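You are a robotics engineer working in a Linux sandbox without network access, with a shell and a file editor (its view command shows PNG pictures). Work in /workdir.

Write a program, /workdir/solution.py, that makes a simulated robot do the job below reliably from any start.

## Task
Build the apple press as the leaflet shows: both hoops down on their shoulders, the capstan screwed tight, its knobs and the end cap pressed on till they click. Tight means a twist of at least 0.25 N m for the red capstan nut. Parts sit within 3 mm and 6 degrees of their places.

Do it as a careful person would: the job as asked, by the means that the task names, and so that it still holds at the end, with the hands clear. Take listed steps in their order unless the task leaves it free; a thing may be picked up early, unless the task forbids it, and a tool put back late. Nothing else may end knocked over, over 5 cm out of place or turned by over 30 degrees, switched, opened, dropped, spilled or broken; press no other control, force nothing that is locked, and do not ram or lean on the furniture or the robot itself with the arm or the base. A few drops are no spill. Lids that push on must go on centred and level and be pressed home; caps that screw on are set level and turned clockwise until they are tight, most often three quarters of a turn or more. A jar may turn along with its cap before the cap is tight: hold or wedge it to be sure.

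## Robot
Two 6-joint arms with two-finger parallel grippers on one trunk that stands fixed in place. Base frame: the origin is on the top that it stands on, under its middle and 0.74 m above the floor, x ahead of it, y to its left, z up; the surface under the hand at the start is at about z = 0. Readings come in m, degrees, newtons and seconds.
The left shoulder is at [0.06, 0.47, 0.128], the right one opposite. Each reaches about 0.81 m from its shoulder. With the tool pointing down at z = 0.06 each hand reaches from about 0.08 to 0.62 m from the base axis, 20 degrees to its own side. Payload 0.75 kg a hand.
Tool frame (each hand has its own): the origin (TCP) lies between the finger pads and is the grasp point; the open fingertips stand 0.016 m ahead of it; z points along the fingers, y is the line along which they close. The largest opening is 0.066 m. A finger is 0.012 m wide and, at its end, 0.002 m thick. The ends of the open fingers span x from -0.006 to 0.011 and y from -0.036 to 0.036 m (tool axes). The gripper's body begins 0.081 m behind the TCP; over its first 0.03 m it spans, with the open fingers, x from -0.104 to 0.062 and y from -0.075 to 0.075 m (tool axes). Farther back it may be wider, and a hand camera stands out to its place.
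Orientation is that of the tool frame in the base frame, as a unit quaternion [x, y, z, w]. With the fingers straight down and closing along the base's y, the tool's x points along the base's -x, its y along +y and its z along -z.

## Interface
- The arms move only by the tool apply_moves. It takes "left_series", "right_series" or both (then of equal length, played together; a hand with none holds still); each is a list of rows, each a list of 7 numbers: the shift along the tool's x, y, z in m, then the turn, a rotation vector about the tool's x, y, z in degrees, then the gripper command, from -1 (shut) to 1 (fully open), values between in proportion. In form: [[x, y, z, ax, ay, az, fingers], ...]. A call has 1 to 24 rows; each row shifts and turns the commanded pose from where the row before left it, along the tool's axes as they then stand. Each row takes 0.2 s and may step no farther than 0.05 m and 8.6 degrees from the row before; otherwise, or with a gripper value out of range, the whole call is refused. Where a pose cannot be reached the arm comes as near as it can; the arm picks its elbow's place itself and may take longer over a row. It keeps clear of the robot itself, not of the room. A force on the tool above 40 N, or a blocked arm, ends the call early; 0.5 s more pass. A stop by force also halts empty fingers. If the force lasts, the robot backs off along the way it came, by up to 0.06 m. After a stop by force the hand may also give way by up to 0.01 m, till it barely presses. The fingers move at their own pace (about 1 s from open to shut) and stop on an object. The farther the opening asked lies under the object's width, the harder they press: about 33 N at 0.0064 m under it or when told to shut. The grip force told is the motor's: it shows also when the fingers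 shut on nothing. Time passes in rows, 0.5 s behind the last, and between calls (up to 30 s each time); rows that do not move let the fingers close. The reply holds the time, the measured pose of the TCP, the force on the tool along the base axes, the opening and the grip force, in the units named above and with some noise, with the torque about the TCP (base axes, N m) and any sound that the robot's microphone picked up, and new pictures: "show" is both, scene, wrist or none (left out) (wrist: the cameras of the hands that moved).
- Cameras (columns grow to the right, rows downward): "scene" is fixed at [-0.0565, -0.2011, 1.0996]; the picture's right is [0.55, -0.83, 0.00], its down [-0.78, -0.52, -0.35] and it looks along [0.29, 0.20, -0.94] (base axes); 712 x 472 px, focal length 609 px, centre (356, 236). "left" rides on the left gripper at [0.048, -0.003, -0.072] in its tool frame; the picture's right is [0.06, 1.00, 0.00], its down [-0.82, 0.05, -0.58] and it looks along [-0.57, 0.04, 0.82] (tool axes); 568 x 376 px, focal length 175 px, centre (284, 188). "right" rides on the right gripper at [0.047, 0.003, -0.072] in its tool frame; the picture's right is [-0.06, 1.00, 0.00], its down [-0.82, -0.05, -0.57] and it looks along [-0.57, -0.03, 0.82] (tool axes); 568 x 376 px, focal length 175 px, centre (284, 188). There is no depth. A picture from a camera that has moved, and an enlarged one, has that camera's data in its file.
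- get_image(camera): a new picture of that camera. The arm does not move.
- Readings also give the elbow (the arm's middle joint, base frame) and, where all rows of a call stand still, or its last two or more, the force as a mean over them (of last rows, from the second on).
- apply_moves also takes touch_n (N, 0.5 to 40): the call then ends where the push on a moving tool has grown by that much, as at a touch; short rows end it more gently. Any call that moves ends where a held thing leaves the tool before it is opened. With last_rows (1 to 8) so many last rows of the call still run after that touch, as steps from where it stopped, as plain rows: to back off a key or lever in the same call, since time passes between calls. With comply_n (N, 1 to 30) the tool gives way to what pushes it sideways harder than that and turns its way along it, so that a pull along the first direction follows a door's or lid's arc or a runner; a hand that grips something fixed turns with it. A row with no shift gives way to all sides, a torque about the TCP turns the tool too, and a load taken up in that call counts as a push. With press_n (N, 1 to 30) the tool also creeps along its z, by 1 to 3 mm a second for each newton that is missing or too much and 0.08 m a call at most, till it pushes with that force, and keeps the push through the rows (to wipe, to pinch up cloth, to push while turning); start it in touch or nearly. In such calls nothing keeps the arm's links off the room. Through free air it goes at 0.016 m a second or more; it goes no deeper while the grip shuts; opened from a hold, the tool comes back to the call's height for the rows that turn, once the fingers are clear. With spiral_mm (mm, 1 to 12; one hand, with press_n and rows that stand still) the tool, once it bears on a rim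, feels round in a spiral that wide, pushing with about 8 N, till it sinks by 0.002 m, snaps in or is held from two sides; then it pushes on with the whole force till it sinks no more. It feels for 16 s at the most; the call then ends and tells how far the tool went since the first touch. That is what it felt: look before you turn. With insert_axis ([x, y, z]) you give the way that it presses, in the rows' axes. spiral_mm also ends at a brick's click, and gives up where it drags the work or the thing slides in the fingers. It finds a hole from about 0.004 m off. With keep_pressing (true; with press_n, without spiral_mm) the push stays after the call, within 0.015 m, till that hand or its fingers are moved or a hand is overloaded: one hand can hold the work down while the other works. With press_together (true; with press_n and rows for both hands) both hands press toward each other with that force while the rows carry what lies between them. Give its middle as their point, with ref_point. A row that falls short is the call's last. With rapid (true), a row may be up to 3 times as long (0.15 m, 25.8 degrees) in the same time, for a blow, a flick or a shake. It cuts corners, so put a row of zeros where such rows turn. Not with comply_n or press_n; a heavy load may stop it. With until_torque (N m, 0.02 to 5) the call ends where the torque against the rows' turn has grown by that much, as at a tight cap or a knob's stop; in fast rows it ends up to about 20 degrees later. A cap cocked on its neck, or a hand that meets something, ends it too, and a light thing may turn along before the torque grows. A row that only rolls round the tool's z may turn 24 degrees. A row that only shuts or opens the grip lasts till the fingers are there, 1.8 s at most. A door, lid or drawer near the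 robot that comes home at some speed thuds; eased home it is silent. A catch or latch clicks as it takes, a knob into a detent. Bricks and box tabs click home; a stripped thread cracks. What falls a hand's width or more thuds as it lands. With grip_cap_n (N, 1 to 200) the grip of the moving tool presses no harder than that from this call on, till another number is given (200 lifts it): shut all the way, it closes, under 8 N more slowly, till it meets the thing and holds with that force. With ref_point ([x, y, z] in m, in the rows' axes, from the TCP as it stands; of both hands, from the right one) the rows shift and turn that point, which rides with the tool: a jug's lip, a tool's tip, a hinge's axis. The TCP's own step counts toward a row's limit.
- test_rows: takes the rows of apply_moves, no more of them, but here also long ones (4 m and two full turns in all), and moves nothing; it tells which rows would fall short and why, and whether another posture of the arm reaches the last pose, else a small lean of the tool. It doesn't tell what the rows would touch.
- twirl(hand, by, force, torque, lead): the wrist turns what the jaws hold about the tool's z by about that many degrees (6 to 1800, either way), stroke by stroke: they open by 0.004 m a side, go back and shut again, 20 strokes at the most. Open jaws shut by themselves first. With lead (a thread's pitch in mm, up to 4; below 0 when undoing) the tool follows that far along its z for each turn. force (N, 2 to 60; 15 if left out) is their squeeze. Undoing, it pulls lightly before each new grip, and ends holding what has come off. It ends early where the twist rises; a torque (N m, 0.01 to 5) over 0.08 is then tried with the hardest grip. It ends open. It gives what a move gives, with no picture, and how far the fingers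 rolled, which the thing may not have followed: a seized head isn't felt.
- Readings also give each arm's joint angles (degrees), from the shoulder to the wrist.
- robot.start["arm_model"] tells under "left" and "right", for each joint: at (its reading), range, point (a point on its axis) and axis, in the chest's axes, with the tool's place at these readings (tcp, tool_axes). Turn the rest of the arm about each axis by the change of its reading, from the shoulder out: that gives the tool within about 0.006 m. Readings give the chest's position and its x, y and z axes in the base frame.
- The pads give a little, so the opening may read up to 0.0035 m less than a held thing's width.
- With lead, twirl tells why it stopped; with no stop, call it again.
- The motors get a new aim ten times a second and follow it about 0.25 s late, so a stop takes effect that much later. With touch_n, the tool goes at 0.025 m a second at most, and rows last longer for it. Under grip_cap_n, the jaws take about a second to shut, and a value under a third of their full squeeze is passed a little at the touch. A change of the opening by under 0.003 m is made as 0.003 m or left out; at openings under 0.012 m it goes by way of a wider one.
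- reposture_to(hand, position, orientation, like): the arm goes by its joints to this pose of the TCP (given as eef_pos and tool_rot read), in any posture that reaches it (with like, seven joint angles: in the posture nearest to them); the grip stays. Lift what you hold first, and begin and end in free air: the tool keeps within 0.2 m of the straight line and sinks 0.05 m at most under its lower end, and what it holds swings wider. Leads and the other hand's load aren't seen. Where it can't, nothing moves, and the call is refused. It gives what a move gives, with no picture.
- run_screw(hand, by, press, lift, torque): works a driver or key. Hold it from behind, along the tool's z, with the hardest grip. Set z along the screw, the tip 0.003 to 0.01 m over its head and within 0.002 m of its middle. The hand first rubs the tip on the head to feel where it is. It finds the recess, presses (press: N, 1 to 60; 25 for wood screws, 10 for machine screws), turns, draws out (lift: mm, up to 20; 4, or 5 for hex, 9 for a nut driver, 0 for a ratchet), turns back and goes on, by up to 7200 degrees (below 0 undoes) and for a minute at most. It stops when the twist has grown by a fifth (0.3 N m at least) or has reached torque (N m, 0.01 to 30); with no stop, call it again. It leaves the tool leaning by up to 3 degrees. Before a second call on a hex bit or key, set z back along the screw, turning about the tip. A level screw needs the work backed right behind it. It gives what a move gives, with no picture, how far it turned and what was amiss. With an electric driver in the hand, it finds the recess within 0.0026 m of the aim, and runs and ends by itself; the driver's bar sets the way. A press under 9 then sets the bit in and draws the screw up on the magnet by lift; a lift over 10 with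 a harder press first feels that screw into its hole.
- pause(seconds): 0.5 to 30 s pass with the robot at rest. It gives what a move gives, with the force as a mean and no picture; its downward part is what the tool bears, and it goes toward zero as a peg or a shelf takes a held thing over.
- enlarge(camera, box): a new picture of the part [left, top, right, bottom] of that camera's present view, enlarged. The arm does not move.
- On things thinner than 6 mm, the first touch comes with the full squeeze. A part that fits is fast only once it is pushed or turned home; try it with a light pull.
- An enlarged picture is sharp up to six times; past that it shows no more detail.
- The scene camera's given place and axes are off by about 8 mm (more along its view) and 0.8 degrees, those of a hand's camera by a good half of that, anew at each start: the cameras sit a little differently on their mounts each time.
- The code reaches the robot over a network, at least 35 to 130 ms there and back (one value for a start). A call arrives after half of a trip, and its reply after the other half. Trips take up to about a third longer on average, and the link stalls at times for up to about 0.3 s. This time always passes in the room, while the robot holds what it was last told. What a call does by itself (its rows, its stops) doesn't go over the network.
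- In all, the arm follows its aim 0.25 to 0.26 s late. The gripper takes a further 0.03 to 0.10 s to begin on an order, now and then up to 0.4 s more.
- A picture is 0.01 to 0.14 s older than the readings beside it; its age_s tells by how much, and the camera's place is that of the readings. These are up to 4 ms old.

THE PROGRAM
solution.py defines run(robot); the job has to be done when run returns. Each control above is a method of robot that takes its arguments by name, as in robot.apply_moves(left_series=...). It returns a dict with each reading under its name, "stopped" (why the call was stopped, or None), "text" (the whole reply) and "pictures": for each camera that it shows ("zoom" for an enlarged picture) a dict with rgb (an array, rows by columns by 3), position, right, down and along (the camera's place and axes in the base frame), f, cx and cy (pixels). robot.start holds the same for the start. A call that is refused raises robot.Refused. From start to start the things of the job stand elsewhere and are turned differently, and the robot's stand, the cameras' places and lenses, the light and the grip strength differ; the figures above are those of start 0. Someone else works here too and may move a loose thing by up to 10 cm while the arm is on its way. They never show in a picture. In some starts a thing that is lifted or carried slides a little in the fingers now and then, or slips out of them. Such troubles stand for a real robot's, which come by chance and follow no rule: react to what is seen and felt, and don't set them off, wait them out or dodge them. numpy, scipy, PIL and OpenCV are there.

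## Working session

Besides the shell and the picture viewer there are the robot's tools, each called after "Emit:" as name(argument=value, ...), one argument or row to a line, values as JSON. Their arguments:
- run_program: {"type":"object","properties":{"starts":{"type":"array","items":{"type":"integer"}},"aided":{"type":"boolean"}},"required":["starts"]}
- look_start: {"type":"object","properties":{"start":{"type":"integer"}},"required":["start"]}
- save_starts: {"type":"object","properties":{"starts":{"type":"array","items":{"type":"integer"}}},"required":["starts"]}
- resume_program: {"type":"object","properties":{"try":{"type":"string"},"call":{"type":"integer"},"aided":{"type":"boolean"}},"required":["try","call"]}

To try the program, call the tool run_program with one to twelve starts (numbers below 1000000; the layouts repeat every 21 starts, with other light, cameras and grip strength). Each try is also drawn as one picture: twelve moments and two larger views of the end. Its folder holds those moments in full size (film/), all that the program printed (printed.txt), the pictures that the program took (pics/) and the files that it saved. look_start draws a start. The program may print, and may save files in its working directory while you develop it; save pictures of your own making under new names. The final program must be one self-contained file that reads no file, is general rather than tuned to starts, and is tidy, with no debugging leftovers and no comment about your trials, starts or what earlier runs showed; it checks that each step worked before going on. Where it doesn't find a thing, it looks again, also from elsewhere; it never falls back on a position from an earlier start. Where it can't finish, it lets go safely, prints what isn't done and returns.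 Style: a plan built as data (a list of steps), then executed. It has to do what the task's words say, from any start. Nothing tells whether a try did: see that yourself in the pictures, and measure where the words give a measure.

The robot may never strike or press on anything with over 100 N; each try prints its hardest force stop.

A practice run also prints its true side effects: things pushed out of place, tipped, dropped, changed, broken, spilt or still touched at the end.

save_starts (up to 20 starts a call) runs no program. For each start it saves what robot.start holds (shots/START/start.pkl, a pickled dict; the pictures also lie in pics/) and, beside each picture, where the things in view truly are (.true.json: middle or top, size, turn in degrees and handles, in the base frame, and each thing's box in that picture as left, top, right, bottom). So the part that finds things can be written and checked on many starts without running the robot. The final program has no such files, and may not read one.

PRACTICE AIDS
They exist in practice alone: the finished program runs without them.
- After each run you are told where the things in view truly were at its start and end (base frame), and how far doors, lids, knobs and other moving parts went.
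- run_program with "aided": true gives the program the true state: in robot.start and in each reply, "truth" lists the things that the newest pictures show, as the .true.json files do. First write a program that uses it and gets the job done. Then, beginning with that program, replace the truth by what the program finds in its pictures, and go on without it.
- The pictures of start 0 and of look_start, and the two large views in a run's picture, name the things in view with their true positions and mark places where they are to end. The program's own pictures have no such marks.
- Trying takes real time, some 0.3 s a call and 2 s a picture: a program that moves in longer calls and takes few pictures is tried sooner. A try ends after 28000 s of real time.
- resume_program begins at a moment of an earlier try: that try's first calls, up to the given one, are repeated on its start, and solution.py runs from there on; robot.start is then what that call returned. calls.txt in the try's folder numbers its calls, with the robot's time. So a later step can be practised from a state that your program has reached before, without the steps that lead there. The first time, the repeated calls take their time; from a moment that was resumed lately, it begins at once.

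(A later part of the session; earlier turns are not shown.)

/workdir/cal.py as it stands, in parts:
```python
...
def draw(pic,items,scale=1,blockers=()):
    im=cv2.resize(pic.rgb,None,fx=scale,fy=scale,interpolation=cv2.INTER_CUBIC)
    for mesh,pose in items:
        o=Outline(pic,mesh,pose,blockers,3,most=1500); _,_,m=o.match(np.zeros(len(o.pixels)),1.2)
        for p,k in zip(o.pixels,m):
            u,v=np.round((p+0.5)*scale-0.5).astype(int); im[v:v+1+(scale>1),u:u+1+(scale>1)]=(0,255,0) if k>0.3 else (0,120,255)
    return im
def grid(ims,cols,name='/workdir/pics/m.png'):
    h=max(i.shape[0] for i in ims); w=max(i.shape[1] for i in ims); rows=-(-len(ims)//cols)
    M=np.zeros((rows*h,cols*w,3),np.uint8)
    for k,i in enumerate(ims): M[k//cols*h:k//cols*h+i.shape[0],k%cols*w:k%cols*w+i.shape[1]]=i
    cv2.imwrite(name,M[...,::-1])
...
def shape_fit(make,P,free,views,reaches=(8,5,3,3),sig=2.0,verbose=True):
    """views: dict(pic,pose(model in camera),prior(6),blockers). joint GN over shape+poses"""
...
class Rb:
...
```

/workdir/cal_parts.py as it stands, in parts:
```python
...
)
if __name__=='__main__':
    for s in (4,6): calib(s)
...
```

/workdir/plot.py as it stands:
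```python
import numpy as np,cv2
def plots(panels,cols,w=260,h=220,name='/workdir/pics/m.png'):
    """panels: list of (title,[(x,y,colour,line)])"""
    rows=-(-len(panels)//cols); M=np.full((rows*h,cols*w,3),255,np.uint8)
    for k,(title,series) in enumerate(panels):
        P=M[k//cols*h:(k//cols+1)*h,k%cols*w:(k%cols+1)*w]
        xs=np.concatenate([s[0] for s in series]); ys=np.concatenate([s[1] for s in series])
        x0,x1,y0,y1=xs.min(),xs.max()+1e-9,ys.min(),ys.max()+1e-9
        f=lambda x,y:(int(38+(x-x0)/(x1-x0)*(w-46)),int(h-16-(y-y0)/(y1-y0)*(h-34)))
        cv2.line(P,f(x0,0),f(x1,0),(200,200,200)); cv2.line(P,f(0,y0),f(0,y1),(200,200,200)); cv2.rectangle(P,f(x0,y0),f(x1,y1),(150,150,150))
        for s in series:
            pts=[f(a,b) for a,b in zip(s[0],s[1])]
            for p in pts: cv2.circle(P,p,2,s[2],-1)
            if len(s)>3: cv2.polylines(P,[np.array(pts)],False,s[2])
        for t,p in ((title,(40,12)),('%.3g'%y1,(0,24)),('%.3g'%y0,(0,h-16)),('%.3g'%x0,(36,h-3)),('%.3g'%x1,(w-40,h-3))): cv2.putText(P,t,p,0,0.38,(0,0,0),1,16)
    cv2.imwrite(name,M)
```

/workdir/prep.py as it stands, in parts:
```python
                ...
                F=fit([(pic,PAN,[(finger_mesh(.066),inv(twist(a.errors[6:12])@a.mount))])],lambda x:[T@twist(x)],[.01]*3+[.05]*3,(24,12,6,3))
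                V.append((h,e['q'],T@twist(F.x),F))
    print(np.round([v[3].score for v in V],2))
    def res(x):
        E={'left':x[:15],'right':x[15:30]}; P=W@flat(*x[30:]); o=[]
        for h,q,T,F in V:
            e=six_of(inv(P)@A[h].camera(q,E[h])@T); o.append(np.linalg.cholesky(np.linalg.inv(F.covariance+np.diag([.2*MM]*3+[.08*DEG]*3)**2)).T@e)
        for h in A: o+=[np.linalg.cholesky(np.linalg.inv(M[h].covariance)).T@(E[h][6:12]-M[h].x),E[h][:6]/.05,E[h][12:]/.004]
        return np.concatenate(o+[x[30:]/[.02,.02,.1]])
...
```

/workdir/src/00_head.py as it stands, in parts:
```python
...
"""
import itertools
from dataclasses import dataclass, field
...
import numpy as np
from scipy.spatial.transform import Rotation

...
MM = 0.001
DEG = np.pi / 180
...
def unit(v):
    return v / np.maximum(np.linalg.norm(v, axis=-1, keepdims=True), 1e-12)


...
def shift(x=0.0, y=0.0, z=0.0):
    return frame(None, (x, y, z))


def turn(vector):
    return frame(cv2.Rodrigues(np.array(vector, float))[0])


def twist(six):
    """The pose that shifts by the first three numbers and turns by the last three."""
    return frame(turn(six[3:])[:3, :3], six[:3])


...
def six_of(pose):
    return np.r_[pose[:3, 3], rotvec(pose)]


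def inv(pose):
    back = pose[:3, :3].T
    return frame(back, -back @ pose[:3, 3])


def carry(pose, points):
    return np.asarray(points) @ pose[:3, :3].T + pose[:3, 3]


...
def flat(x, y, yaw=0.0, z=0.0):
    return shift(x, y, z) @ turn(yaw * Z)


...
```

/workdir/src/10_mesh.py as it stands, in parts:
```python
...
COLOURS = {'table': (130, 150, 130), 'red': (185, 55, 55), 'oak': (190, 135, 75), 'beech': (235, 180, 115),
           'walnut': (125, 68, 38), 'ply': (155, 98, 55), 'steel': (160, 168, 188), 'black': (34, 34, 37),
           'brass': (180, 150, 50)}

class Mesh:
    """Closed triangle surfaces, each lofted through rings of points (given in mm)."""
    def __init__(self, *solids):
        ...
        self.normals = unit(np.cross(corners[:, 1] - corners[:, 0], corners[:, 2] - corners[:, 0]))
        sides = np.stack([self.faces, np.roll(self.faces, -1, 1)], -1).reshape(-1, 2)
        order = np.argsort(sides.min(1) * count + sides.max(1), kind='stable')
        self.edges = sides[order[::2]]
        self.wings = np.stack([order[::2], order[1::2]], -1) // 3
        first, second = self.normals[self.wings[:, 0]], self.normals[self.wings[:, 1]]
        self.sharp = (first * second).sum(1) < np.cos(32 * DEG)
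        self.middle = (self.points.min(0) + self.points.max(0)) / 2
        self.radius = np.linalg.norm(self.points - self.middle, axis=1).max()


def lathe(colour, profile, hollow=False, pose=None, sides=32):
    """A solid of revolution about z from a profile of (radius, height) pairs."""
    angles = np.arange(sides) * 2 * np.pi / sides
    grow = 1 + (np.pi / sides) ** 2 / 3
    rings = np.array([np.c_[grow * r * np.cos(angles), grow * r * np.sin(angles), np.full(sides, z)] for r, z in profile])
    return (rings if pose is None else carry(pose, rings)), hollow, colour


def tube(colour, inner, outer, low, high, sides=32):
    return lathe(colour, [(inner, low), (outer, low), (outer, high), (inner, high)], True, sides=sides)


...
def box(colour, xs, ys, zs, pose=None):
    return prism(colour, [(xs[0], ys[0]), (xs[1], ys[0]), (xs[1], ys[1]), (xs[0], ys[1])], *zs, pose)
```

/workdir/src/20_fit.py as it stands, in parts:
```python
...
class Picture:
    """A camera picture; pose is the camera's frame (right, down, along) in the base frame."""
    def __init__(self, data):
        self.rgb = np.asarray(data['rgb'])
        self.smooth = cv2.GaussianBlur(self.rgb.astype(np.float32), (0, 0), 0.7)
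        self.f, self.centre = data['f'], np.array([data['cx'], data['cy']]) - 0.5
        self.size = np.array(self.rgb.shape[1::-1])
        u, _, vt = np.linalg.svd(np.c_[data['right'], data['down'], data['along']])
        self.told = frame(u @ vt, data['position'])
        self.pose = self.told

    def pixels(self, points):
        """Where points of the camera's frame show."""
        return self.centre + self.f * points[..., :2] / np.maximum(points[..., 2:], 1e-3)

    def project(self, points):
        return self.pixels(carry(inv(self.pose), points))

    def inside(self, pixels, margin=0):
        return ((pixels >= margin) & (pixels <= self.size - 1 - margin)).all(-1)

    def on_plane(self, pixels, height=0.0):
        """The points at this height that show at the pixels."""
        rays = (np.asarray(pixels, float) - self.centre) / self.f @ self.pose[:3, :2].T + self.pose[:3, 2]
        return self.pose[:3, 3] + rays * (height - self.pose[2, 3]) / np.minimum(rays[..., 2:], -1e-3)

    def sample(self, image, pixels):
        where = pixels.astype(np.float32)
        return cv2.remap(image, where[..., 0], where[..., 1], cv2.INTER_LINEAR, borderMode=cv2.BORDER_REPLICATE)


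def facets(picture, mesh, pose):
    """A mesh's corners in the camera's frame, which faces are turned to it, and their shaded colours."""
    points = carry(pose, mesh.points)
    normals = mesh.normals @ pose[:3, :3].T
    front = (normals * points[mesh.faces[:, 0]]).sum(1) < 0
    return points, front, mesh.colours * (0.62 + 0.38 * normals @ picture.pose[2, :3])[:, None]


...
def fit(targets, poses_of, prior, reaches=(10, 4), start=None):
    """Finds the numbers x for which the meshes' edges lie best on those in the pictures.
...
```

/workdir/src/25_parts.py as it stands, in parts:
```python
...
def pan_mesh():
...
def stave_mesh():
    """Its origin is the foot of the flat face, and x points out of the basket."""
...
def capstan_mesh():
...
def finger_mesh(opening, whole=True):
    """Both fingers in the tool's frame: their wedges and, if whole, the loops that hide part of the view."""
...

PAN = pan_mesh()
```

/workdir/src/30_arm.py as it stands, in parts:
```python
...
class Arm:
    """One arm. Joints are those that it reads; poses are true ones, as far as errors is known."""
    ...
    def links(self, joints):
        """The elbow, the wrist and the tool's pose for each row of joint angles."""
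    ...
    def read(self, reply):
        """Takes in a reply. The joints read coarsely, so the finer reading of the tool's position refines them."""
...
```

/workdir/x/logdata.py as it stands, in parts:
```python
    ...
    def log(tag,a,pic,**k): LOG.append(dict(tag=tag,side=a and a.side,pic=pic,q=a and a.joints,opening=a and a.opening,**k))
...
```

```bash
cd /workdir && python3 - <<'E'
s=open('prep.py').read()
s=s.replace("    def res(x):","    pickle.dump((V,{h:(M[h].x,M[h].covariance) for h in M},W,st),open(f'data/cal{s}.pkl','wb'))\n    def res(x):")
s=s.replace("V.append((h,e['q'],T@twist(F.x),F))","V.append((h,e['q'],T@twist(F.x),F))")
open('prep.py','w').write(s)
E
sed -i "s/pickle.dump((V,{h/pickle.dump(([(h,q,T,F.covariance) for h,q,T,F in V],{h/" prep.py; python3 prep.py runs/012_start1 runs/012_start2 runs/012_start5 >/dev/null
cat > t2.py <<'E'
from cal import *
from scipy.optimize import least_squares
def grav(a,q):
    e,w,T=a.links(q); p=T[0,:3,3]; pts=np.array([(a.shoulder+e[0])/2,(e[0]+w[0])/2,w[0]*.6+p*.4]); m=np.array([.8,.75,1.0]); out=[]
    for j in range(6):
        d=np.eye(6)[j]*1e-4; e2,w2,T2=a.links(q+d); p2=T2[0,:3,3]; pts2=np.array([(a.shoulder+e2[0])/2,(e2[0]+w2[0])/2,w2[0]*.6+p2*.4]); out.append(-9.8*m@(pts2-pts)[:,2]/1e-4)
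    return np.array(out)
for s in (1,2,5):
    V,M,W,st=pickle.load(open(f'data/cal{s}.pkl','rb')); A={h:Arm(Rb(st),h) for h in('left','right')}
    G=[grav(A[h],q) for h,q,_,_ in V]; Ls=[np.linalg.cholesky(np.linalg.inv(C+np.diag([.2*MM]*3+[.08*DEG]*3)**2)).T for *_,C in V]
    for mode in ('','gain','grav','tilt','link','toolrot','gain grav','tilt toolrot'):
        def res(x):
            E={'left':x[:36],'right':x[36:72]}; P=W@flat(*x[72:]); o=[]
            for (h,q,T,C),g,Lc in zip(V,G,Ls):
                e=E[h]; a=A[h]; dq=('gain' in mode)*e[15:21]*(q-[1,.1,1.5,0,1.4,0])+('grav' in mode)*e[21:27]*g/[1,5,3,.7,.7,1]
                el,wr,tl=a.links(q+dq+e[:6]); tl=tl[0]
                if 'link' in mode: tl[:3,3]+=e[30]*unit(el[0]-a.shoulder)+e[31]*unit(wr[0]-el[0])+e[32]*tl[:3,2]
                if 'toolrot' in mode: tl[:3,:3]=turn(e[33:36])[:3,:3]@tl[:3,:3]
                cam=shift(*e[12:15])@shift(*a.shoulder)@turn(e[27:30]*('tilt' in mode))@shift(*-a.shoulder)@tl@twist(e[6:12])@a.mount
                o.append(Lc@six_of(inv(P)@cam@T))
            for h in A: o+=[np.linalg.cholesky(np.linalg.inv(M[h][1])).T@(E[h][6:12]-M[h][0]),E[h][:6]/.05,E[h][12:15]/.004,E[h][15:]/np.r_[[.02]*15,[.005]*3,[.03]*3]]
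            return np.concatenate(o+[x[72:]/[.02,.02,.1]])
        r=least_squares(res,np.zeros(75),x_scale=.01,max_nfev=8); x=r.x
        sl={'gain':slice(15,21),'grav':slice(21,27),'tilt':slice(27,30),'link':slice(30,33),'toolrot':slice(33,36)}
        print(s,mode,'cost %.0f'%r.cost,[(x[k:k+36][sl[m]]*1000).round(0).tolist() for m in mode.split() for k in (0,36)])
E
python3 t2.py
```

```text
1  cost 50 []
1 gain cost 26 [[-0.0, -2.0, -7.0, -2.0, -5.0, -3.0], [-1.0, -1.0, -9.0, -4.0, -9.0, -3.0]]
1 grav cost 29 [[0.0, 5.0, 1.0, 2.0, 4.0, 0.0], [0.0, 8.0, -1.0, 4.0, 6.0, -0.0]]
1 tilt cost 37 [[5.0, 3.0, 0.0], [-6.0, 9.0, 2.0]]
1 link cost 40 [[2.0, 2.0, 3.0], [1.0, 3.0, 3.0]]
1 toolrot cost 47 [[3.0, -4.0, -4.0], [-1.0, 2.0, 0.0]]
1 gain grav cost 17 [[-4.0, 6.0, -2.0, 6.0, 1.0, -1.0], [-8.0, 7.0, -5.0, 7.0, 1.0, -2.0], [0.0, -5.0, 4.0, 10.0, 6.0, 0.0], [0.0, -5.0, 16.0, 15.0, 7.0, -0.0]]
1 tilt toolrot cost 30 [[5.0, 10.0, 0.0], [-10.0, 15.0, 2.0], [3.0, -12.0, -5.0], [2.0, -7.0, 0.0]]
2  cost 634 []
2 gain cost 150 [[2.0, 22.0, -30.0, -15.0, -55.0, -14.0], [2.0, 7.0, -8.0, -2.0, -8.0, -5.0]]
2 grav cost 240 [[-0.0, 22.0, -83.0, 6.0, 36.0, 0.0], [0.0, 11.0, 22.0, 3.0, 0.0, 0.0]]
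2 tilt cost 597 [[4.0, 20.0, -5.0], [-2.0, -4.0, -7.0]]
2 link cost 406 [[5.0, 17.0, 20.0], [2.0, -1.0, 3.0]]
2 toolrot cost 525 [[1.0, -22.0, -22.0], [7.0, -7.0, 0.0]]
2 gain grav cost 79 [[-7.0, 78.0, -24.0, 44.0, -32.0, -5.0], [2.0, -10.0, -7.0, 6.0, -4.0, -3.0], [0.0, -63.0, 5.0, 55.0, 2.0, -0.0], [-0.0, 14.0, 23.0, 10.0, -5.0, -0.0]]
2 tilt toolrot cost 334 [[22.0, 65.0, -4.0], [-13.0, 6.0, -7.0], [0.0, -62.0, -19.0], [12.0, -9.0, 1.0]]
5  cost 206 []
5 gain cost 82 [[1.0, 10.0, -16.0, -8.0, -24.0, -9.0], [-6.0, -7.0, -4.0, -1.0, -3.0, 1.0]]
5 grav cost 96 [[0.0, 11.0, -49.0, 2.0, 18.0, -0.0], [0.0, 0.0, -9.0, 1.0, 3.0, 0.0]]
5 tilt cost 177 [[-1.0, 13.0, 3.0], [-14.0, -2.0, 3.0]]
5 link cost 130 [[1.0, 8.0, 9.0], [-1.0, 1.0, 1.0]]
5 toolrot cost 186 [[-5.0, -4.0, -7.0], [-8.0, -5.0, -0.0]]
5 gain grav cost 54 [[-8.0, 43.0, -10.0, 27.0, -6.0, -3.0], [-9.0, 6.0, 1.0, -3.0, -1.0, 1.0], [0.0, -34.0, 1.0, 33.0, 7.0, -0.0], [-0.0, -8.0, -19.0, -2.0, 10.0, -0.0]]
5 tilt toolrot cost 130 [[13.0, 34.0, 3.0], [-14.0, -0.0, 3.0], [-11.0, -24.0, -6.0], [0.0, -1.0, -2.0]]
```

```bash
cd /workdir && cat > t1.py <<'E'
from cal import *
ims=[]
D=pickle.load(open('data/s2.pkl','rb')); n,data,pose,_=D['pics'][0]; pic=Picture(data); pic.pose=pose
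g=np.stack(np.meshgrid(np.arange(.17,.35,.0004),np.arange(.42,.17,-.0004)),-1); ims.append(pic.sample(pic.rgb,pic.project(np.dstack([g,np.full(g.shape[:2],.02)]))))
ims.append(np.vstack([D['pics'][3][1]['rgb'][:300],D['pics'][4][1]['rgb'][:320]]))
D=pickle.load(open('data/s1.pkl','rb'));ims.append(np.vstack([D['pics'][3][1]['rgb'][:300],D['pics'][4][1]['rgb'][:320]]))
grid(ims,3)
E
python3 t1.py
```

```text
(no output)
```

View /workdir/pics/m.png

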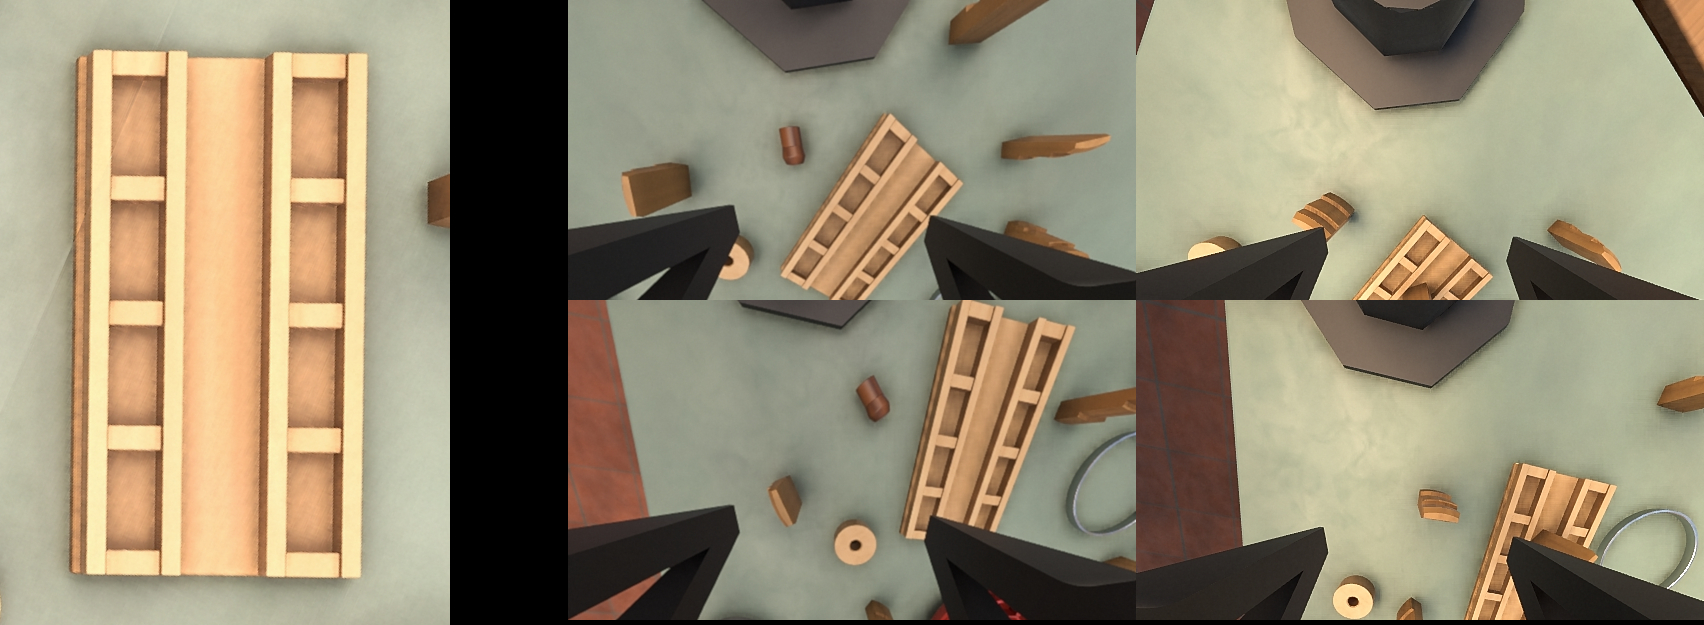

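```bash
cd /workdir && cat > t1.py <<'E'
from cal import *
def rack(P):
    S=[box('beech',(-P['bx'],P['bx']),(-P['by'],P['by']),(0,8))]
    for s in (1,-1):
        S+=[box('beech',(s*P['a'],s*P['b']),(-P['by'],P['by']),(8,P['h'])),box('beech',(s*P['c'],s*P['d']),(-P['by'],P['by']),(8,P['h']))]
        S+=[box('beech',(s*P['b'],s*P['c']),(k*P['p']-P['w'],k*P['p']+P['w']),(8,P['h2'])) for k in range(-2,3)]
    return Mesh(*S)
P=dict(bx=57,by=105,a=17.2,b=25,c=47,d=55,h=24,h2=23,p=50,w=5); views=[]; sv=[]
for s in (1,2,5):
    D=pickle.load(open(f'data/s{s}.pkl','rb')); B=shift(*D['pan'][:3,3])@shift(-.094,.24); pics=[]
    for n,data,pose,tool in D['pics'][:5]:
        pic=Picture(data); pic.pose=pose; bl=[] if tool is None else [(finger_mesh(.066),tool)]; pics.append((pic,bl))
    pic=pics[0][0]; F=max((fit([(pic,rack(P),[])],lambda x:[inv(pic.pose)@B@flat(*x)],[.02,.02,.1],(30,12,5),start=[a,b,0]) for a in(-.015,0,.015) for b in (-.015,0,.015)),key=lambda F:F.score); B=B@flat(*F.x); print(F.score,F.x)
    for pic,bl in (pics[0],pics[3],pics[4]):
        F=fit([(pic,rack(P),bl)],lambda x:[inv(pic.pose)@B@twist(x)],[.003]*3+[.01]*3,(10,5)); views.append(dict(pic=pic,pose=inv(pic.pose)@B@twist(F.x),prior=[.002]*3+[.01]*3,blockers=bl))
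P=shape_fit(rack,P,list(P),views,(5,4,3),sig=3)
E
python3 t1.py
```

```text
0.6233507680983725 [-0.001  0.011 -0.02 ]
0.6951650602535372 [-0.003 -0.004 -0.013]
0.6303952295941636 [-0.015 -0.008  0.01 ]
5 score 0.737
4 score 0.751
3 score 0.750
{'bx': 57.94, 'by': 104.97, 'a': 17.24, 'b': 24.79, 'c': 47.27, 'd': 54.87, 'h': 21.49, 'h2': 19.84, 'p': 50.1, 'w': 4.82}
sd {'bx': 0.1, 'by': 0.14, 'a': 0.07, 'b': 0.08, 'c': 0.09, 'd': 0.09, 'h': 0.2, 'h2': 0.32, 'p': 0.07, 'w': 0.06}
```

```bash
cd /workdir && python3 - <<'E'
s=open('src/25_parts.py').read()
s=s.replace("PAN = pan_mesh()\n",'''def rack_mesh():
    solids = [box('beech', (-58, 58), (-105, 105), (0, 8))]
    for side in (1, -1):
        solids += [box('beech', side * np.array(xs), (-105, 105), (8, 21.7)) for xs in ((17.2, 24.8), (47.3, 54.9))]
        solids += [box('beech', (side * 24.8, side * 47.3), (y - 4.9, y + 4.9), (8, 20)) for y in range(-100, 101, 50)]
    return Mesh(*solids)


PAD = np.array([3.3, 0, 11]) * MM       # where the fingertips bear, in the tool's frame
LEANS = np.arange(-60, 61, 10) * DEG


@dataclass
class Grasp:
    pose: np.ndarray        # of the tool in the part's frame
    width: float
    lean: float
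    penalty: float = 0.0


def grasps(point, width, spins=(0,), leans=LEANS, penalty=0.0):
    """Grasps at a point (mm). At spin 0 the fingers close along y; the tool leans about that line."""
    return [Grasp(shift(*np.multiply(point, MM)) @ turn(spin * DEG * Z) @ turn((np.pi - lean) * Y) @ shift(*-PAD),
                  width * MM, lean, penalty) for spin in spins for lean in leans]


def resting(mesh, *turns):
    """The mesh's pose on a top after these turns, with its middle over the origin."""
    pose = np.eye(4)
    for vector in turns:
        pose = turn(np.multiply(vector, DEG)) @ pose
    middle = carry(pose, mesh.middle)
    return shift(-middle[0], -middle[1], -carry(pose, mesh.points)[:, 2].min()) @ pose


@dataclass(eq=False)
class Kind:
    name: str
    mesh: Mesh
    tint: str
    count: int = 1
    turns: int = 24         # how many turns about its axis leave it the same; 24 stands for round
    grasps: list = field(default_factory=list)
    tips: tuple = ()        # the turns by which it can lie on its side

    def __post_init__(self):
        self.rests = [np.eye(4)] + [resting(self.mesh, vector) for vector in self.tips]
        self.height = self.mesh.points[:, 2].max()
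        self.skin = self.mesh.skin(2.5 * MM)
        self.twins = np.array([turn(2 * np.pi * k / self.turns * Z) for k in range(self.turns)])


PAN = Kind('pan', pan_mesh(), 'red', turns=1)
RACK = Kind('rack', rack_mesh(), 'wood', turns=2)
DRAIN = Kind('drain plate', Mesh(lathe('steel', [(7.4, 0), (40.8, 0), (40.8, 3), (12.8, 3), (12.8, 18), (7.4, 18)], True)),
             'steel', grasps=grasps((0, 0, 12.5), 25.6))
STAVE = Kind('stave', stave_mesh(), 'wood', 8, 1, tips=((90, 0, 0), (-90, 0, 0), (0, -90, 0), (0, 83.6, 0)),
             grasps=grasps((5, 0, 85), 10, (90, -90)) + grasps((6.5, 0, 60), 32.2, (0, 180), penalty=1.0))
BLACK_HOOP = Kind('black hoop', Mesh(tube('black', 62, 65, 0, 18, 48)), 'black', grasps=grasps((0, 63.5, 13), 3, (0, 180)))
SILVER_HOOP = Kind('silver hoop', Mesh(tube('steel', 58, 60.7, 0, 13, 48)), 'steel', grasps=grasps((0, 59.3, 8.5), 2.7, (0, 180)))
PRESS_PLATE = Kind('press plate', Mesh(tube('ply', 7, 40.4, 0, 16), tube('red', 7, 17.8, 16, 28)), 'wood',
                   grasps=grasps((0, 0, 24), 35.6))
BLOCK = Kind('block', Mesh(tube('beech', 6.9, 24, 0, 28)), 'wood', 2, grasps=grasps((0, 0, 20), 48))
WASHER = Kind('washer', Mesh(tube('brass', 7.2, 16.6, 0, 9)), 'brass', grasps=grasps((0, 0, 6.5), 33.2))
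CAPSTAN = Kind('capstan', capstan_mesh(), 'red', turns=2, grasps=grasps((0, 0, 13), 31))
KNOB = Kind('knob', Mesh(lathe('walnut', [(4, 14), (4, 0), (10.3, 0), (10.3, 16.8), (11.76, 26.2), (8.8, 32.6), (3.6, 33.9)],
                               sides=24)), 'wood', 2, tips=((0, 86.8, 0),), grasps=grasps((0, 0, 12), 20.6, leans=1.5 * LEANS))
CAP = Kind('end cap', Mesh(lathe('black', [(10.4, 0), (10.4, 14), (7, 17.6), (1, 19)], sides=24)), 'black',
           grasps=grasps((0, 0, 9), 20.8))
LOOSE = [PRESS_PLATE, CAPSTAN, BLACK_HOOP, SILVER_HOOP, DRAIN, BLOCK, WASHER, STAVE, KNOB, CAP]
''')
open('src/25_parts.py','w').write(s)
s=open('src/10_mesh.py').read()
s=s.replace('''        self.radius = np.linalg.norm(self.points - self.middle, axis=1).max()
''','''        self.radius = np.linalg.norm(self.points - self.middle, axis=1).max()

    def skin(self, spacing):
        """Points all over the surface, about this far apart."""
        corners = self.points[self.faces]
        spots = []
        for triangle in corners:
            lengths = np.linalg.norm(triangle - np.roll(triangle, 1, 0), axis=1)
            a, b, c = np.roll(triangle, -lengths.argmin() - 1, 0)
            u, v = np.meshgrid(*(np.linspace(0, 1, int(1.5 * size / spacing) + 2) for size in (lengths.max(), lengths.min())))
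            spots.append(a + u.reshape(-1, 1) * (b - a + v.reshape(-1, 1) * (c - b)))
        spots = np.vstack([self.points, *spots])
        return spots[np.unique(np.floor(spots / spacing) @ [1, 1e3, 1e6], return_index=True)[1]]
''')
open('src/10_mesh.py','w').write(s)
E
sed -i 's/,PAN,/,PAN.mesh,/g' prep.py
cat > t1.py <<'E'
t0=__import__('time').time()
from cal import *
print(time.time()-t0,[(k.name,len(k.skin)) for k in LOOSE+[PAN,RACK]])
K={'drain':DRAIN,'stave':STAVE,'black':BLACK_HOOP,'silver':SILVER_HOOP,'wooden':PRESS_PLATE,'block':BLOCK,'washer':WASHER,'pan':PAN,'capstan':CAPSTAN}
def sil(pic,mesh,T):
    m=np.zeros(pic.rgb.shape[:2],np.uint8); P=carry(T,mesh.points)
    if P[:,2].min()<0.01: return m
    for tri in pic.pixels(P)[mesh.faces]: cv2.fillConvexPoly(m,np.round(tri).astype(np.int32),1)
    return m
col={'drain':(255,0,0),'stave':(0,100,200),'black':(0,0,0),'silver':(255,0,255),'wooden':(0,60,100),'block':(100,200,255),'washer':(0,220,220),'pan':(0,0,255),'capstan':(100,100,255),'table':(0,160,0)}
from plot import plots
PA=[];rng=np.random.default_rng(0)
for s in (1,2,5):
    D=pickle.load(open(f'data/s{s}.pkl','rb')); A={'scene':[],'w':[]}
    for n,data,pose,tool in D['pics']:
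        pic=Picture(data); pic.pose=pose; im=pic.smooth+4; lg=np.log(im); f=np.dstack([lg[...,0]-lg[...,1],lg[...,2]-lg[...,1],lg[...,1]])
        hide=np.zeros(im.shape[:2],np.uint8) if tool is None else cv2.dilate(sil(pic,finger_mesh(.066,False),tool),np.ones((9,9)))
        g=np.stack(np.meshgrid(np.arange(0,.55,.004),np.arange(-.5,.5,.004),[0]),-1).reshape(-1,3); px=pic.project(g); px=px[pic.inside(px)].astype(int); px=px[hide[px[:,1],px[:,0]]==0]
        v=f[px[:,1],px[:,0]]; v=v[(v[:,0]<0.08)&(v[:,1]<0.05)&(v[:,2]>4)]; ref=np.median(v,0); f-=ref
        print(s,n,ref,end='; ')
        out=A['scene' if n=='scene' else 'w']; out.append(('table',(v-ref)[rng.integers(len(v),size=150)]))
        for t in D['truth']:
            for k,kind in K.items():
                if k in t['name'] and (k!='stave' or t['centre'][2]>.04):
                    B=flat(*t['centre'][:2],(t['yaw']+90)*DEG,t['foot_top_z'][0])@shift({'stave':-.0095,'pan':.0105}.get(k,0))
                    if not pic.inside(pic.project(B[:3,3]),20): continue
                    F=fit([(pic,kind.mesh,[])],lambda x:[inv(pic.pose)@B@flat(*x)],[.005,.005,.03],(16,8,4))
                    m=cv2.erode(sil(pic,kind.mesh,inv(pic.pose)@B@flat(*F.x)),np.ones((3,3)))>hide
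                    if m.sum()>20 and F.score>.3: out.append((k,f[m][rng.integers(m.sum(),size=25)]))
    print()
    for n in A:
        for i,j in ((0,1),(0,2)): PA.append((f'{s} {n} {i}{j}',[(v[:,i],v[:,j],col[k]) for k,v in A[n]]))
plots(PA,4,400,300)
E
python3 t1.py | cut -c1-330
```

```text
0.4885261058807373 [('press plate', 2900), ('capstan', 1810), ('black hoop', 2992), ('silver hoop', 2096), ('drain plate', 2152), ('block', 1592), ('washer', 440), ('stave', 1527), ('knob', 620), ('end cap', 328), ('pan', 19593), ('rack', 13788)]
1 scene [-0.022 -0.152  5.015]; 1 left [-0.006 -0.186  5.284]; 1 left [ 0.    -0.182  5.27 ]; 1 left [-0.009 -0.187  5.253]; 1 left [-0.011 -0.188  5.204]; 1 right [-0.03  -0.175  5.351]; 1 right [-0.031 -0.168  5.309]; 1 right [-0.037 -0.17   5.204]; 1 right [-0.04  -0.17   5.228]; 
2 scene [-0.007 -0.124  5.29 ]; 2 left [-0.034 -0.119  5.097]; 2 left [-0.035 -0.117  4.989]; 2 left [-0.035 -0.121  5.049]; 2 left [-0.035 -0.122  5.009]; 2 right [-0.039 -0.119  5.022]; 2 right [-0.034 -0.115  4.983]; 2 right [-0.038 -0.113  5.071]; 2 right [-0.04  -0.114  5.004]; 
5 scene [-0.034 -0.104  5.046]; 5 left [-0.017 -0.119  5.051]; 5 left [-0.012 -0.117  5.129]; 5 left [-0.017 -0.119  5.113]; 5 left [-0.022 -0.117  5.087]; 5 right [-0.027 -0.099  5.048]; 5 right [-0.029 -0.095  5.056]; 5 right [-0.034 -0.097  5.01 ]; 5 right [-0.038 -0.097  5.003]; 
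```

View /workdir/pics/m.png

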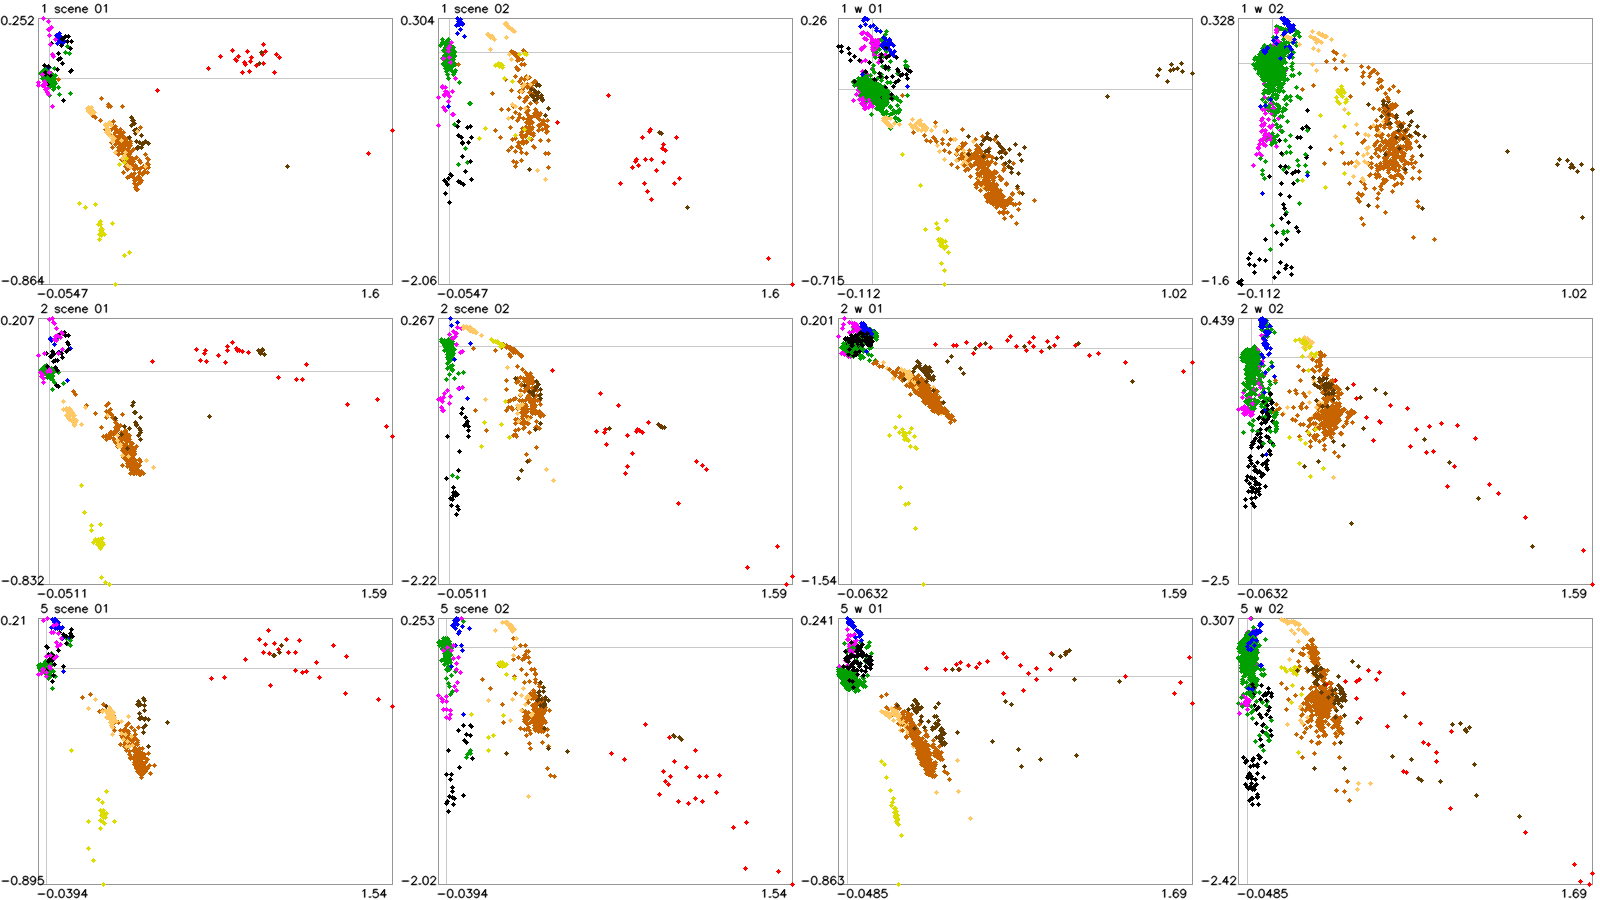

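```bash
cd /workdir && cat > t1.py <<'E'
from cal import *
COLOURS['paper']=(250,245,230)
def leaf(P): return Mesh(box('paper',(0,P['L']),(-P['w'],P['w']),(-P['t'],0),shift(0,0,P['z'])@turn(-P['a']*DEG*Y)))
P=dict(L=297,w=210,t=2,z=4,a=35); views=[]
from scipy.optimize import least_squares
for s in (1,2,5):
    D=pickle.load(open(f'data/s{s}.pkl','rb')); n,data,pose,_=D['pics'][0]; pic=Picture(data); pic.pose=pose; best=None
    for a in range(20,70,5):
        B=shift(*D['pan'][:3,3])@shift(.21,-.02); m=leaf({**P,'a':a})
        F=fit([(pic,m,[])],lambda x:[inv(pic.pose)@B@flat(*x[:3])@turn(x[3]*Y)],[.02,.02,.05,.05],(60,30,12,5))
        if best is None or F.score>best[0]: best=(F.score,a-F.x[3]/DEG,F.x,B@flat(*F.x[:3]))
    print(best[:3]); views.append(dict(pic=pic,pose=inv(pic.pose)@best[3],prior=[.004,.004,.001,.005,.005,.01])); P['a']=best[1]
P=shape_fit(leaf,P,list(P),views,(20,12,8,5),sig=8)
grid([cv2.resize(draw(v['pic'],[(leaf(P),v['fit'])]),None,fx=.2,fy=.2,interpolation=cv2.INTER_NEAREST) for v in views],3)
E
python3 t1.py
```

```text
(np.float64(0.5379619890645), np.float64(58.12108029122929), array([ 0.006,  0.004, -0.011, -0.142]))
(np.float64(0.6374084219853471), np.float64(8.24423452433528), array([ 0.003, -0.037, -0.015,  0.205]))
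(np.float64(0.5904865439769997), np.float64(57.86115966700331), array([-0.014,  0.02 ,  0.012,  0.037]))
20 score 0.704
12 score 0.652
8 score 0.597
5 score 0.540
{'L': 299.17, 'w': 211.12, 't': 22.06, 'z': -18.56, 'a': 59.87}
sd {'L': 0.83, 'w': 0.54, 't': 0.36, 'z': 3.12, 'a': 0.23}
```

```bash
cd /workdir && python3 - <<'E'
s=open('src/10_mesh.py').read()
s=s.replace("'brass': (180, 150, 50)}","'brass': (180, 150, 50), 'paper': (250, 245, 230)}")
open('src/10_mesh.py','w').write(s)
s=open('src/25_parts.py').read()
s=s.replace("RACK = Kind(","LEAFLET = Kind('leaflet', Mesh(box('paper', (0, 298), (-210, 210), (0, 1), turn(-59 * DEG * Y))), 'pale', turns=1)\nRACK = Kind(")
s=s.replace("""             'steel', grasps""","""             'pale', grasps""").replace("0, 13, 48)), 'steel', grasps","0, 13, 48)), 'pale', grasps")
s=s.replace("self.skin = self.mesh.skin(2.5 * MM)","self.skin = self.mesh.skin(2.5 * MM if self.mesh.radius < 0.2 else 8 * MM)")
s+='''

@dataclass(eq=False)
class Thing:
    kind: Kind
    pose: np.ndarray

    @property
    def middle(self):
        return carry(self.pose, self.kind.mesh.middle)
'''
open('src/25_parts.py','w').write(s)
s=open('src/20_fit.py').read()
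s=s.replace('''    def pixels(self, points):''','''    def shrunk(self, scale):
        small = copy.copy(self)
        small.smooth = cv2.resize(self.smooth, None, fx=scale, fy=scale, interpolation=cv2.INTER_AREA)
        small.f, small.centre = self.f * scale, (self.centre + 0.5) * scale - 0.5
        small.size = np.array(small.smooth.shape[1::-1])
        return small

    def pixels(self, points):''')
s=s.replace("        self.pose = self.told\n","        self.pose = self.told\n        self.covers = []        # the robot's own meshes in view, with their poses in the camera's frame\n")
open('src/20_fit.py','w').write(s)
s=open('src/00_head.py').read()
s=s.replace("import itertools","import copy\nimport itertools")
open('src/00_head.py','w').write(s)
E
cat > src/40_find.py <<'E'


# ---------------------------------------------------------------- finding things in a picture

BENCH = np.array([[-0.09, -0.58], [0.74, 0.58]])


def tints(picture):
    """Which pixels have the colour of the bench and of each sort of part; the bench gives the white balance."""
    logs = np.log(picture.smooth + 4)
    warm, blue, light = logs[..., 0] - logs[..., 1], logs[..., 2] - logs[..., 1], logs[..., 1]
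    bench = (np.abs(warm + 0.03) < 0.06) & (np.abs(blue + 0.15) < 0.09) & (light > 4.3)
    usual = [np.median(v[bench]) for v in (warm, blue, light)] if bench.mean() > 0.02 else (-0.03, -0.14, 5.1)
    warm, blue, light = warm - usual[0], blue - usual[1], light - usual[2]
    strength, hue = np.hypot(warm, blue), np.arctan2(blue, warm) / DEG
    red = (warm > 0.35) & ((hue > -10) | (warm > 0.9))
    return {'bench': (strength < 0.07) & (light > -0.3), 'red': red,
            'wood': (strength > 0.11) & (hue > -58) & (hue < -10) & ~red,
            'brass': (strength > 0.25) & (hue < -56) & (hue > -110),
            'black': (light < -0.6) & (strength < 0.3),
            'pale': (warm + blue > 0.08) & (strength < 0.3) & (hue > -10) & (light > -0.6)}


def stamp(picture, mesh, pose):
    """A mesh's silhouette and the pixel of its upper left corner."""
    points, front, _ = facets(picture, mesh, pose)
    pixels = np.clip(picture.pixels(points), -picture.size, 2 * picture.size)
    corner = np.floor(pixels.min(0)).astype(int)
    image = np.zeros((np.ceil(pixels.max(0)).astype(int) - corner + 1)[::-1], np.uint8)
    for triangle in ((pixels - corner) * 16).astype(np.int32)[mesh.faces[front]]:
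        cv2.fillConvexPoly(image, triangle, 1, shift=4)
    return image, corner


def window(image, corner, size):
    """A cut from an image, with zeros where it reaches over the edge."""
    return cv2.warpAffine(image, np.c_[np.eye(2), -np.asarray(corner)], tuple(map(int, size)), flags=cv2.INTER_NEAREST)


def silhouette(picture, mesh, pose):
    image, corner = stamp(picture, mesh, pose)
    return window(image, -corner, picture.size) > 0


def disc(radius):
    return cv2.getStructuringElement(cv2.MORPH_ELLIPSE, (2 * int(radius) + 1,) * 2)


class Search:
    """Explains a picture's coloured patches, the largest first, by things that rest on the bench or the rack."""

    def __init__(self, picture, known):
        distance = np.linalg.norm(picture.on_plane(picture.size / 2) - picture.pose[:3, 3])
        self.picture = picture.shrunk(min(1, 1800 * distance / picture.f))
        self.small = picture.shrunk(min(1, 800 * distance / picture.f))
        self.fine = self.small.f / distance * MM        # pixels to a millimetre
        self.back = inv(picture.pose)
        self.tints = tints(self.small)
        ground = self.small.on_plane(np.dstack(np.meshgrid(*map(np.arange, self.small.size))))[..., :2]
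        self.open = ((ground > BENCH[0]) & (ground < BENCH[1])).all(-1)
        robot = cv2.morphologyEx(self.tints['black'].astype(np.uint8), cv2.MORPH_OPEN, disc(18 * self.fine))
        self.open &= cv2.dilate(robot, disc(3 * self.fine)) == 0
        self.known = []
        for mesh, pose in picture.covers:
            self.strike(mesh, pose, 2)
        for thing in known:
            self.accept(thing, 4)

    def strike(self, mesh, pose, margin):
        if carry(pose, mesh.middle)[2] > 0.02:
            self.open &= cv2.dilate(silhouette(self.small, mesh, pose).astype(np.uint8), disc(margin * self.fine + 0.5)) == 0

    def accept(self, thing, margin=2):
        self.known.append(thing)
        self.strike(thing.kind.mesh, self.back @ thing.pose, margin)

    def values(self, kind):
        """What each pixel says for a thing of this kind that would cover it."""
        own = self.tints[kind.tint] | (self.tints['red'] & (kind is PRESS_PLATE))
        other = 0.0 if kind is LEAFLET else 0.25
        return (self.open * np.where(own, 1, np.where(self.tints['bench'], -1, -other))).astype(np.float32)

    def supported(self, kind, pose):
        """The pose, raised onto the rack if it lies over that."""
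        middle = carry(pose, kind.mesh.middle)
        for rack in (thing for thing in self.known if thing.kind is RACK):
            if (np.abs(carry(inv(rack.pose), middle)[:2]) < [0.058, 0.105]).all():
                lying = kind.mesh.radius > 0.03 and (kind is not STAVE or pose[2, 2] < 0.5)
                return shift(z=(21.7 if lying else 8) * MM - carry(pose, kind.mesh.points)[:, 2].min()) @ pose
        return pose

    def slide(self, kind, pose, values, slack):
        """Shifts a pose along the bench to where its silhouette gains most."""
        image, corner = stamp(self.small, kind.mesh, self.back @ pose)
        size = np.array(image.shape[::-1])
        slack = np.ceil(slack * size).astype(int)
        gains = cv2.matchTemplate(window(values, corner - slack, size + 2 * slack), image.astype(np.float32), cv2.TM_CCORR)
        _, gain, _, place = cv2.minMaxLoc(gains)
        middle = carry(pose, kind.mesh.middle)
        return gain, shift(*(self.small.on_plane(self.small.project(middle) + place - slack, middle[2]) - middle)) @ pose

    def proposals(self, kind, seed):
        values, found = self.values(kind), []
        for rest in kind.rests:
            turns = kind.turns if rest[2, 2] > 0.9 else 1
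            middle = carry(rest, kind.mesh.middle)
            spot = self.small.on_plane(seed, middle[2])
            for yaw in np.arange(0, 360 / turns, 15 if kind.mesh.radius > 0.055 else 30) * DEG:
                if kind is not LEAFLET or np.cos(yaw) > 0.9:
                    found.append(self.slide(kind, flat(*spot[:2], yaw) @ shift(*-middle[:2]) @ rest, values, 0.55))
        found.sort(key=lambda pair: -pair[0])
        return [self.slide(kind, self.supported(kind, pose), values, 0.1) for _, pose in found[:8]]

    def judge(self, kind, pose):
        """Fits the edges; gives how well edges and colours agree, how many pixels speak for it, and the pose."""
        middle = carry(pose, kind.mesh.middle)
        near = [(thing.kind.mesh, self.back @ thing.pose) for thing in self.known if np.linalg.norm(thing.middle - middle) < 0.16]

        def pose_of(x):
            return shift(*middle) @ flat(*x) @ shift(*-middle) @ pose

        reach = (3 + 60 * kind.mesh.radius) * self.fine * self.picture.f / self.small.f
        found = fit([(self.picture, kind.mesh, self.picture.covers + near)], lambda x: [self.back @ pose_of(x)],
                    [0.006, 0.006, 0.3], (max(reach, 6), 4))
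        image, corner = stamp(self.small, kind.mesh, self.back @ pose_of(found.x))
        values = window(self.values(kind), corner, image.shape[::-1])[image > 0]
        share = values.sum() / (np.count_nonzero(values) + 0.25 * np.sum(values == 0) + 1)
        return found.score * np.clip(share + 0.3, 0, 1), values.sum(), pose_of(found.x)

    def clashes(self, kind, pose):
        points = carry(pose, kind.skin[::4])
        return any(np.mean(cKDTree(carry(other.pose, other.kind.skin)).query(points, distance_upper_bound=0.003)[0] < 1) > 0.25
                   for other in self.known if other.kind is not RACK and np.linalg.norm(other.middle - points[0]) < 0.15)

    def find(self, kinds, least=0.36):
        """All things of these kinds in view that aren't known yet, each with its rating."""
        found = []
        for tint in dict.fromkeys(kind.tint for kind in kinds):
            fresh = np.ones_like(self.open)
            for _ in range(40):
                patches = (self.tints[tint] & self.open & fresh).astype(np.float32)
                density = cv2.GaussianBlur(patches, (0, 0), 4 * self.fine) * patches
                _, peak, _, seed = cv2.minMaxLoc(density + 0.1 * cv2.blur(density, (int(60 * self.fine),) * 2) * patches)
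                if peak < 0.15:
                    break
                options = [(gain, kind, pose) for kind in kinds if kind.tint == tint for gain, pose in self.proposals(kind, seed)]
                options.sort(key=lambda option: -option[0])
                rated = [(*self.judge(kind, pose), kind) for gain, kind, pose in options[:10] if gain > 0.7 * options[0][0] > 0]
                rated = [option for option in rated if option[0] > least and not self.clashes(option[3], option[2])]
                if rated:
                    rating, _, pose, kind = max(rated, key=lambda option: option[0] * max(option[1], 0) ** 0.5)
                    found.append((rating, Thing(kind, pose)))
                    self.accept(found[-1][1])
                fresh &= cv2.circle(np.zeros(fresh.shape, np.uint8), seed, int((6 if rated else 14) * self.fine), 1, -1) == 0
        return found
E
sed -i 's/^from scipy.spatial.transform import Rotation/from scipy.optimize import least_squares\nfrom scipy.spatial import cKDTree\nfrom scipy.spatial.transform import Rotation/' src/00_head.py
cat > t_find.py <<'E'
from cal import *
import sys
def show(pic,things,width=850):
    k=width/pic.size[0]; im=cv2.resize(pic.rgb,None,fx=k,fy=k,interpolation=cv2.INTER_AREA); sm=pic.shrunk(k)
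    for r,t in things:
        m=silhouette(sm,t.kind.mesh,inv(pic.pose)@t.pose).astype(np.uint8); cs,_=cv2.findContours(m,cv2.RETR_LIST,cv2.CHAIN_APPROX_NONE); cv2.drawContours(im,cs,-1,(0,255,255),1)
        cv2.putText(im,'%s %.0f'%(t.kind.name[:3],r*100),tuple(int(v) for v in sm.project(t.middle)+8),0,.4,(0,0,255),1,16)
    return im
if __name__=='__main__':
  ims=[]
  for s in sys.argv[1:]:
    D=pickle.load(open(f'data/s{s}.pkl','rb')); n,data,pose,_=D['pics'][0]; pic=Picture(data); pic.pose=pose; t0=time.time()
    S=Search(pic,[]); F=[]
    for k in (LEAFLET,PAN,RACK): F+=S.find([k]); print(k.name,'%.1f'%(time.time()-t0),end=' ')
    F+=S.find(LOOSE); print('%.1f s'%(time.time()-t0))
    for r,t in F:
        d=min((np.linalg.norm(t.middle-u['centre']),u['name']) for u in D['truth']); print(f'{t.kind.name[:7]} {r:.2f} {d[0]*1000:.0f}',end='; ')
    print(); ims.append(show(pic,F))
  grid(ims,2)
E
python3 t_find.py 1 2 5
```

```text
leaflet 2.9 pan 4.4 rack 6.2 9.9 s
leaflet 0.39 177; pan 0.71 10; rack 0.73 52; block 0.75 3; block 0.79 4; press p 0.77 3; stave 0.73 4; stave 0.68 3; stave 0.73 3; stave 0.55 2; stave 0.56 4; stave 0.54 4; stave 0.48 3; knob 0.79 119; knob 0.81 136; capstan 0.76 131; end cap 0.40 151; black h 0.76 3; end cap 0.81 87; end cap 0.39 454; drain p 0.63 2; washer 0.77 4; 
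leaflet 2.7 pan 5.9 rack 7.6 14.7 s
pan 0.73 10; rack 0.83 114; press p 0.81 2; stave 0.61 6; stave 0.48 7; stave 0.50 8; stave 0.56 7; stave 0.53 8; stave 0.59 5; stave 0.51 2; stave 0.51 2; knob 0.83 96; block 0.59 3; block 0.58 4; knob 0.81 135; knob 0.37 109; capstan 0.75 150; black h 0.80 4; end cap 0.79 134; drain p 0.74 1; washer 0.82 2; 
leaflet 3.2 pan 6.1 rack 8.1 17.2 s
pan 0.72 11; rack 0.77 58; block 0.78 10; block 0.79 7; press p 0.77 4; stave 0.73 10; stave 0.58 6; stave 0.62 8; stave 0.53 10; stave 0.52 7; stave 0.52 10; knob 0.85 148; knob 0.83 93; capstan 0.80 4; black h 0.82 3; drain p 0.67 6; washer 0.79 5; 
```

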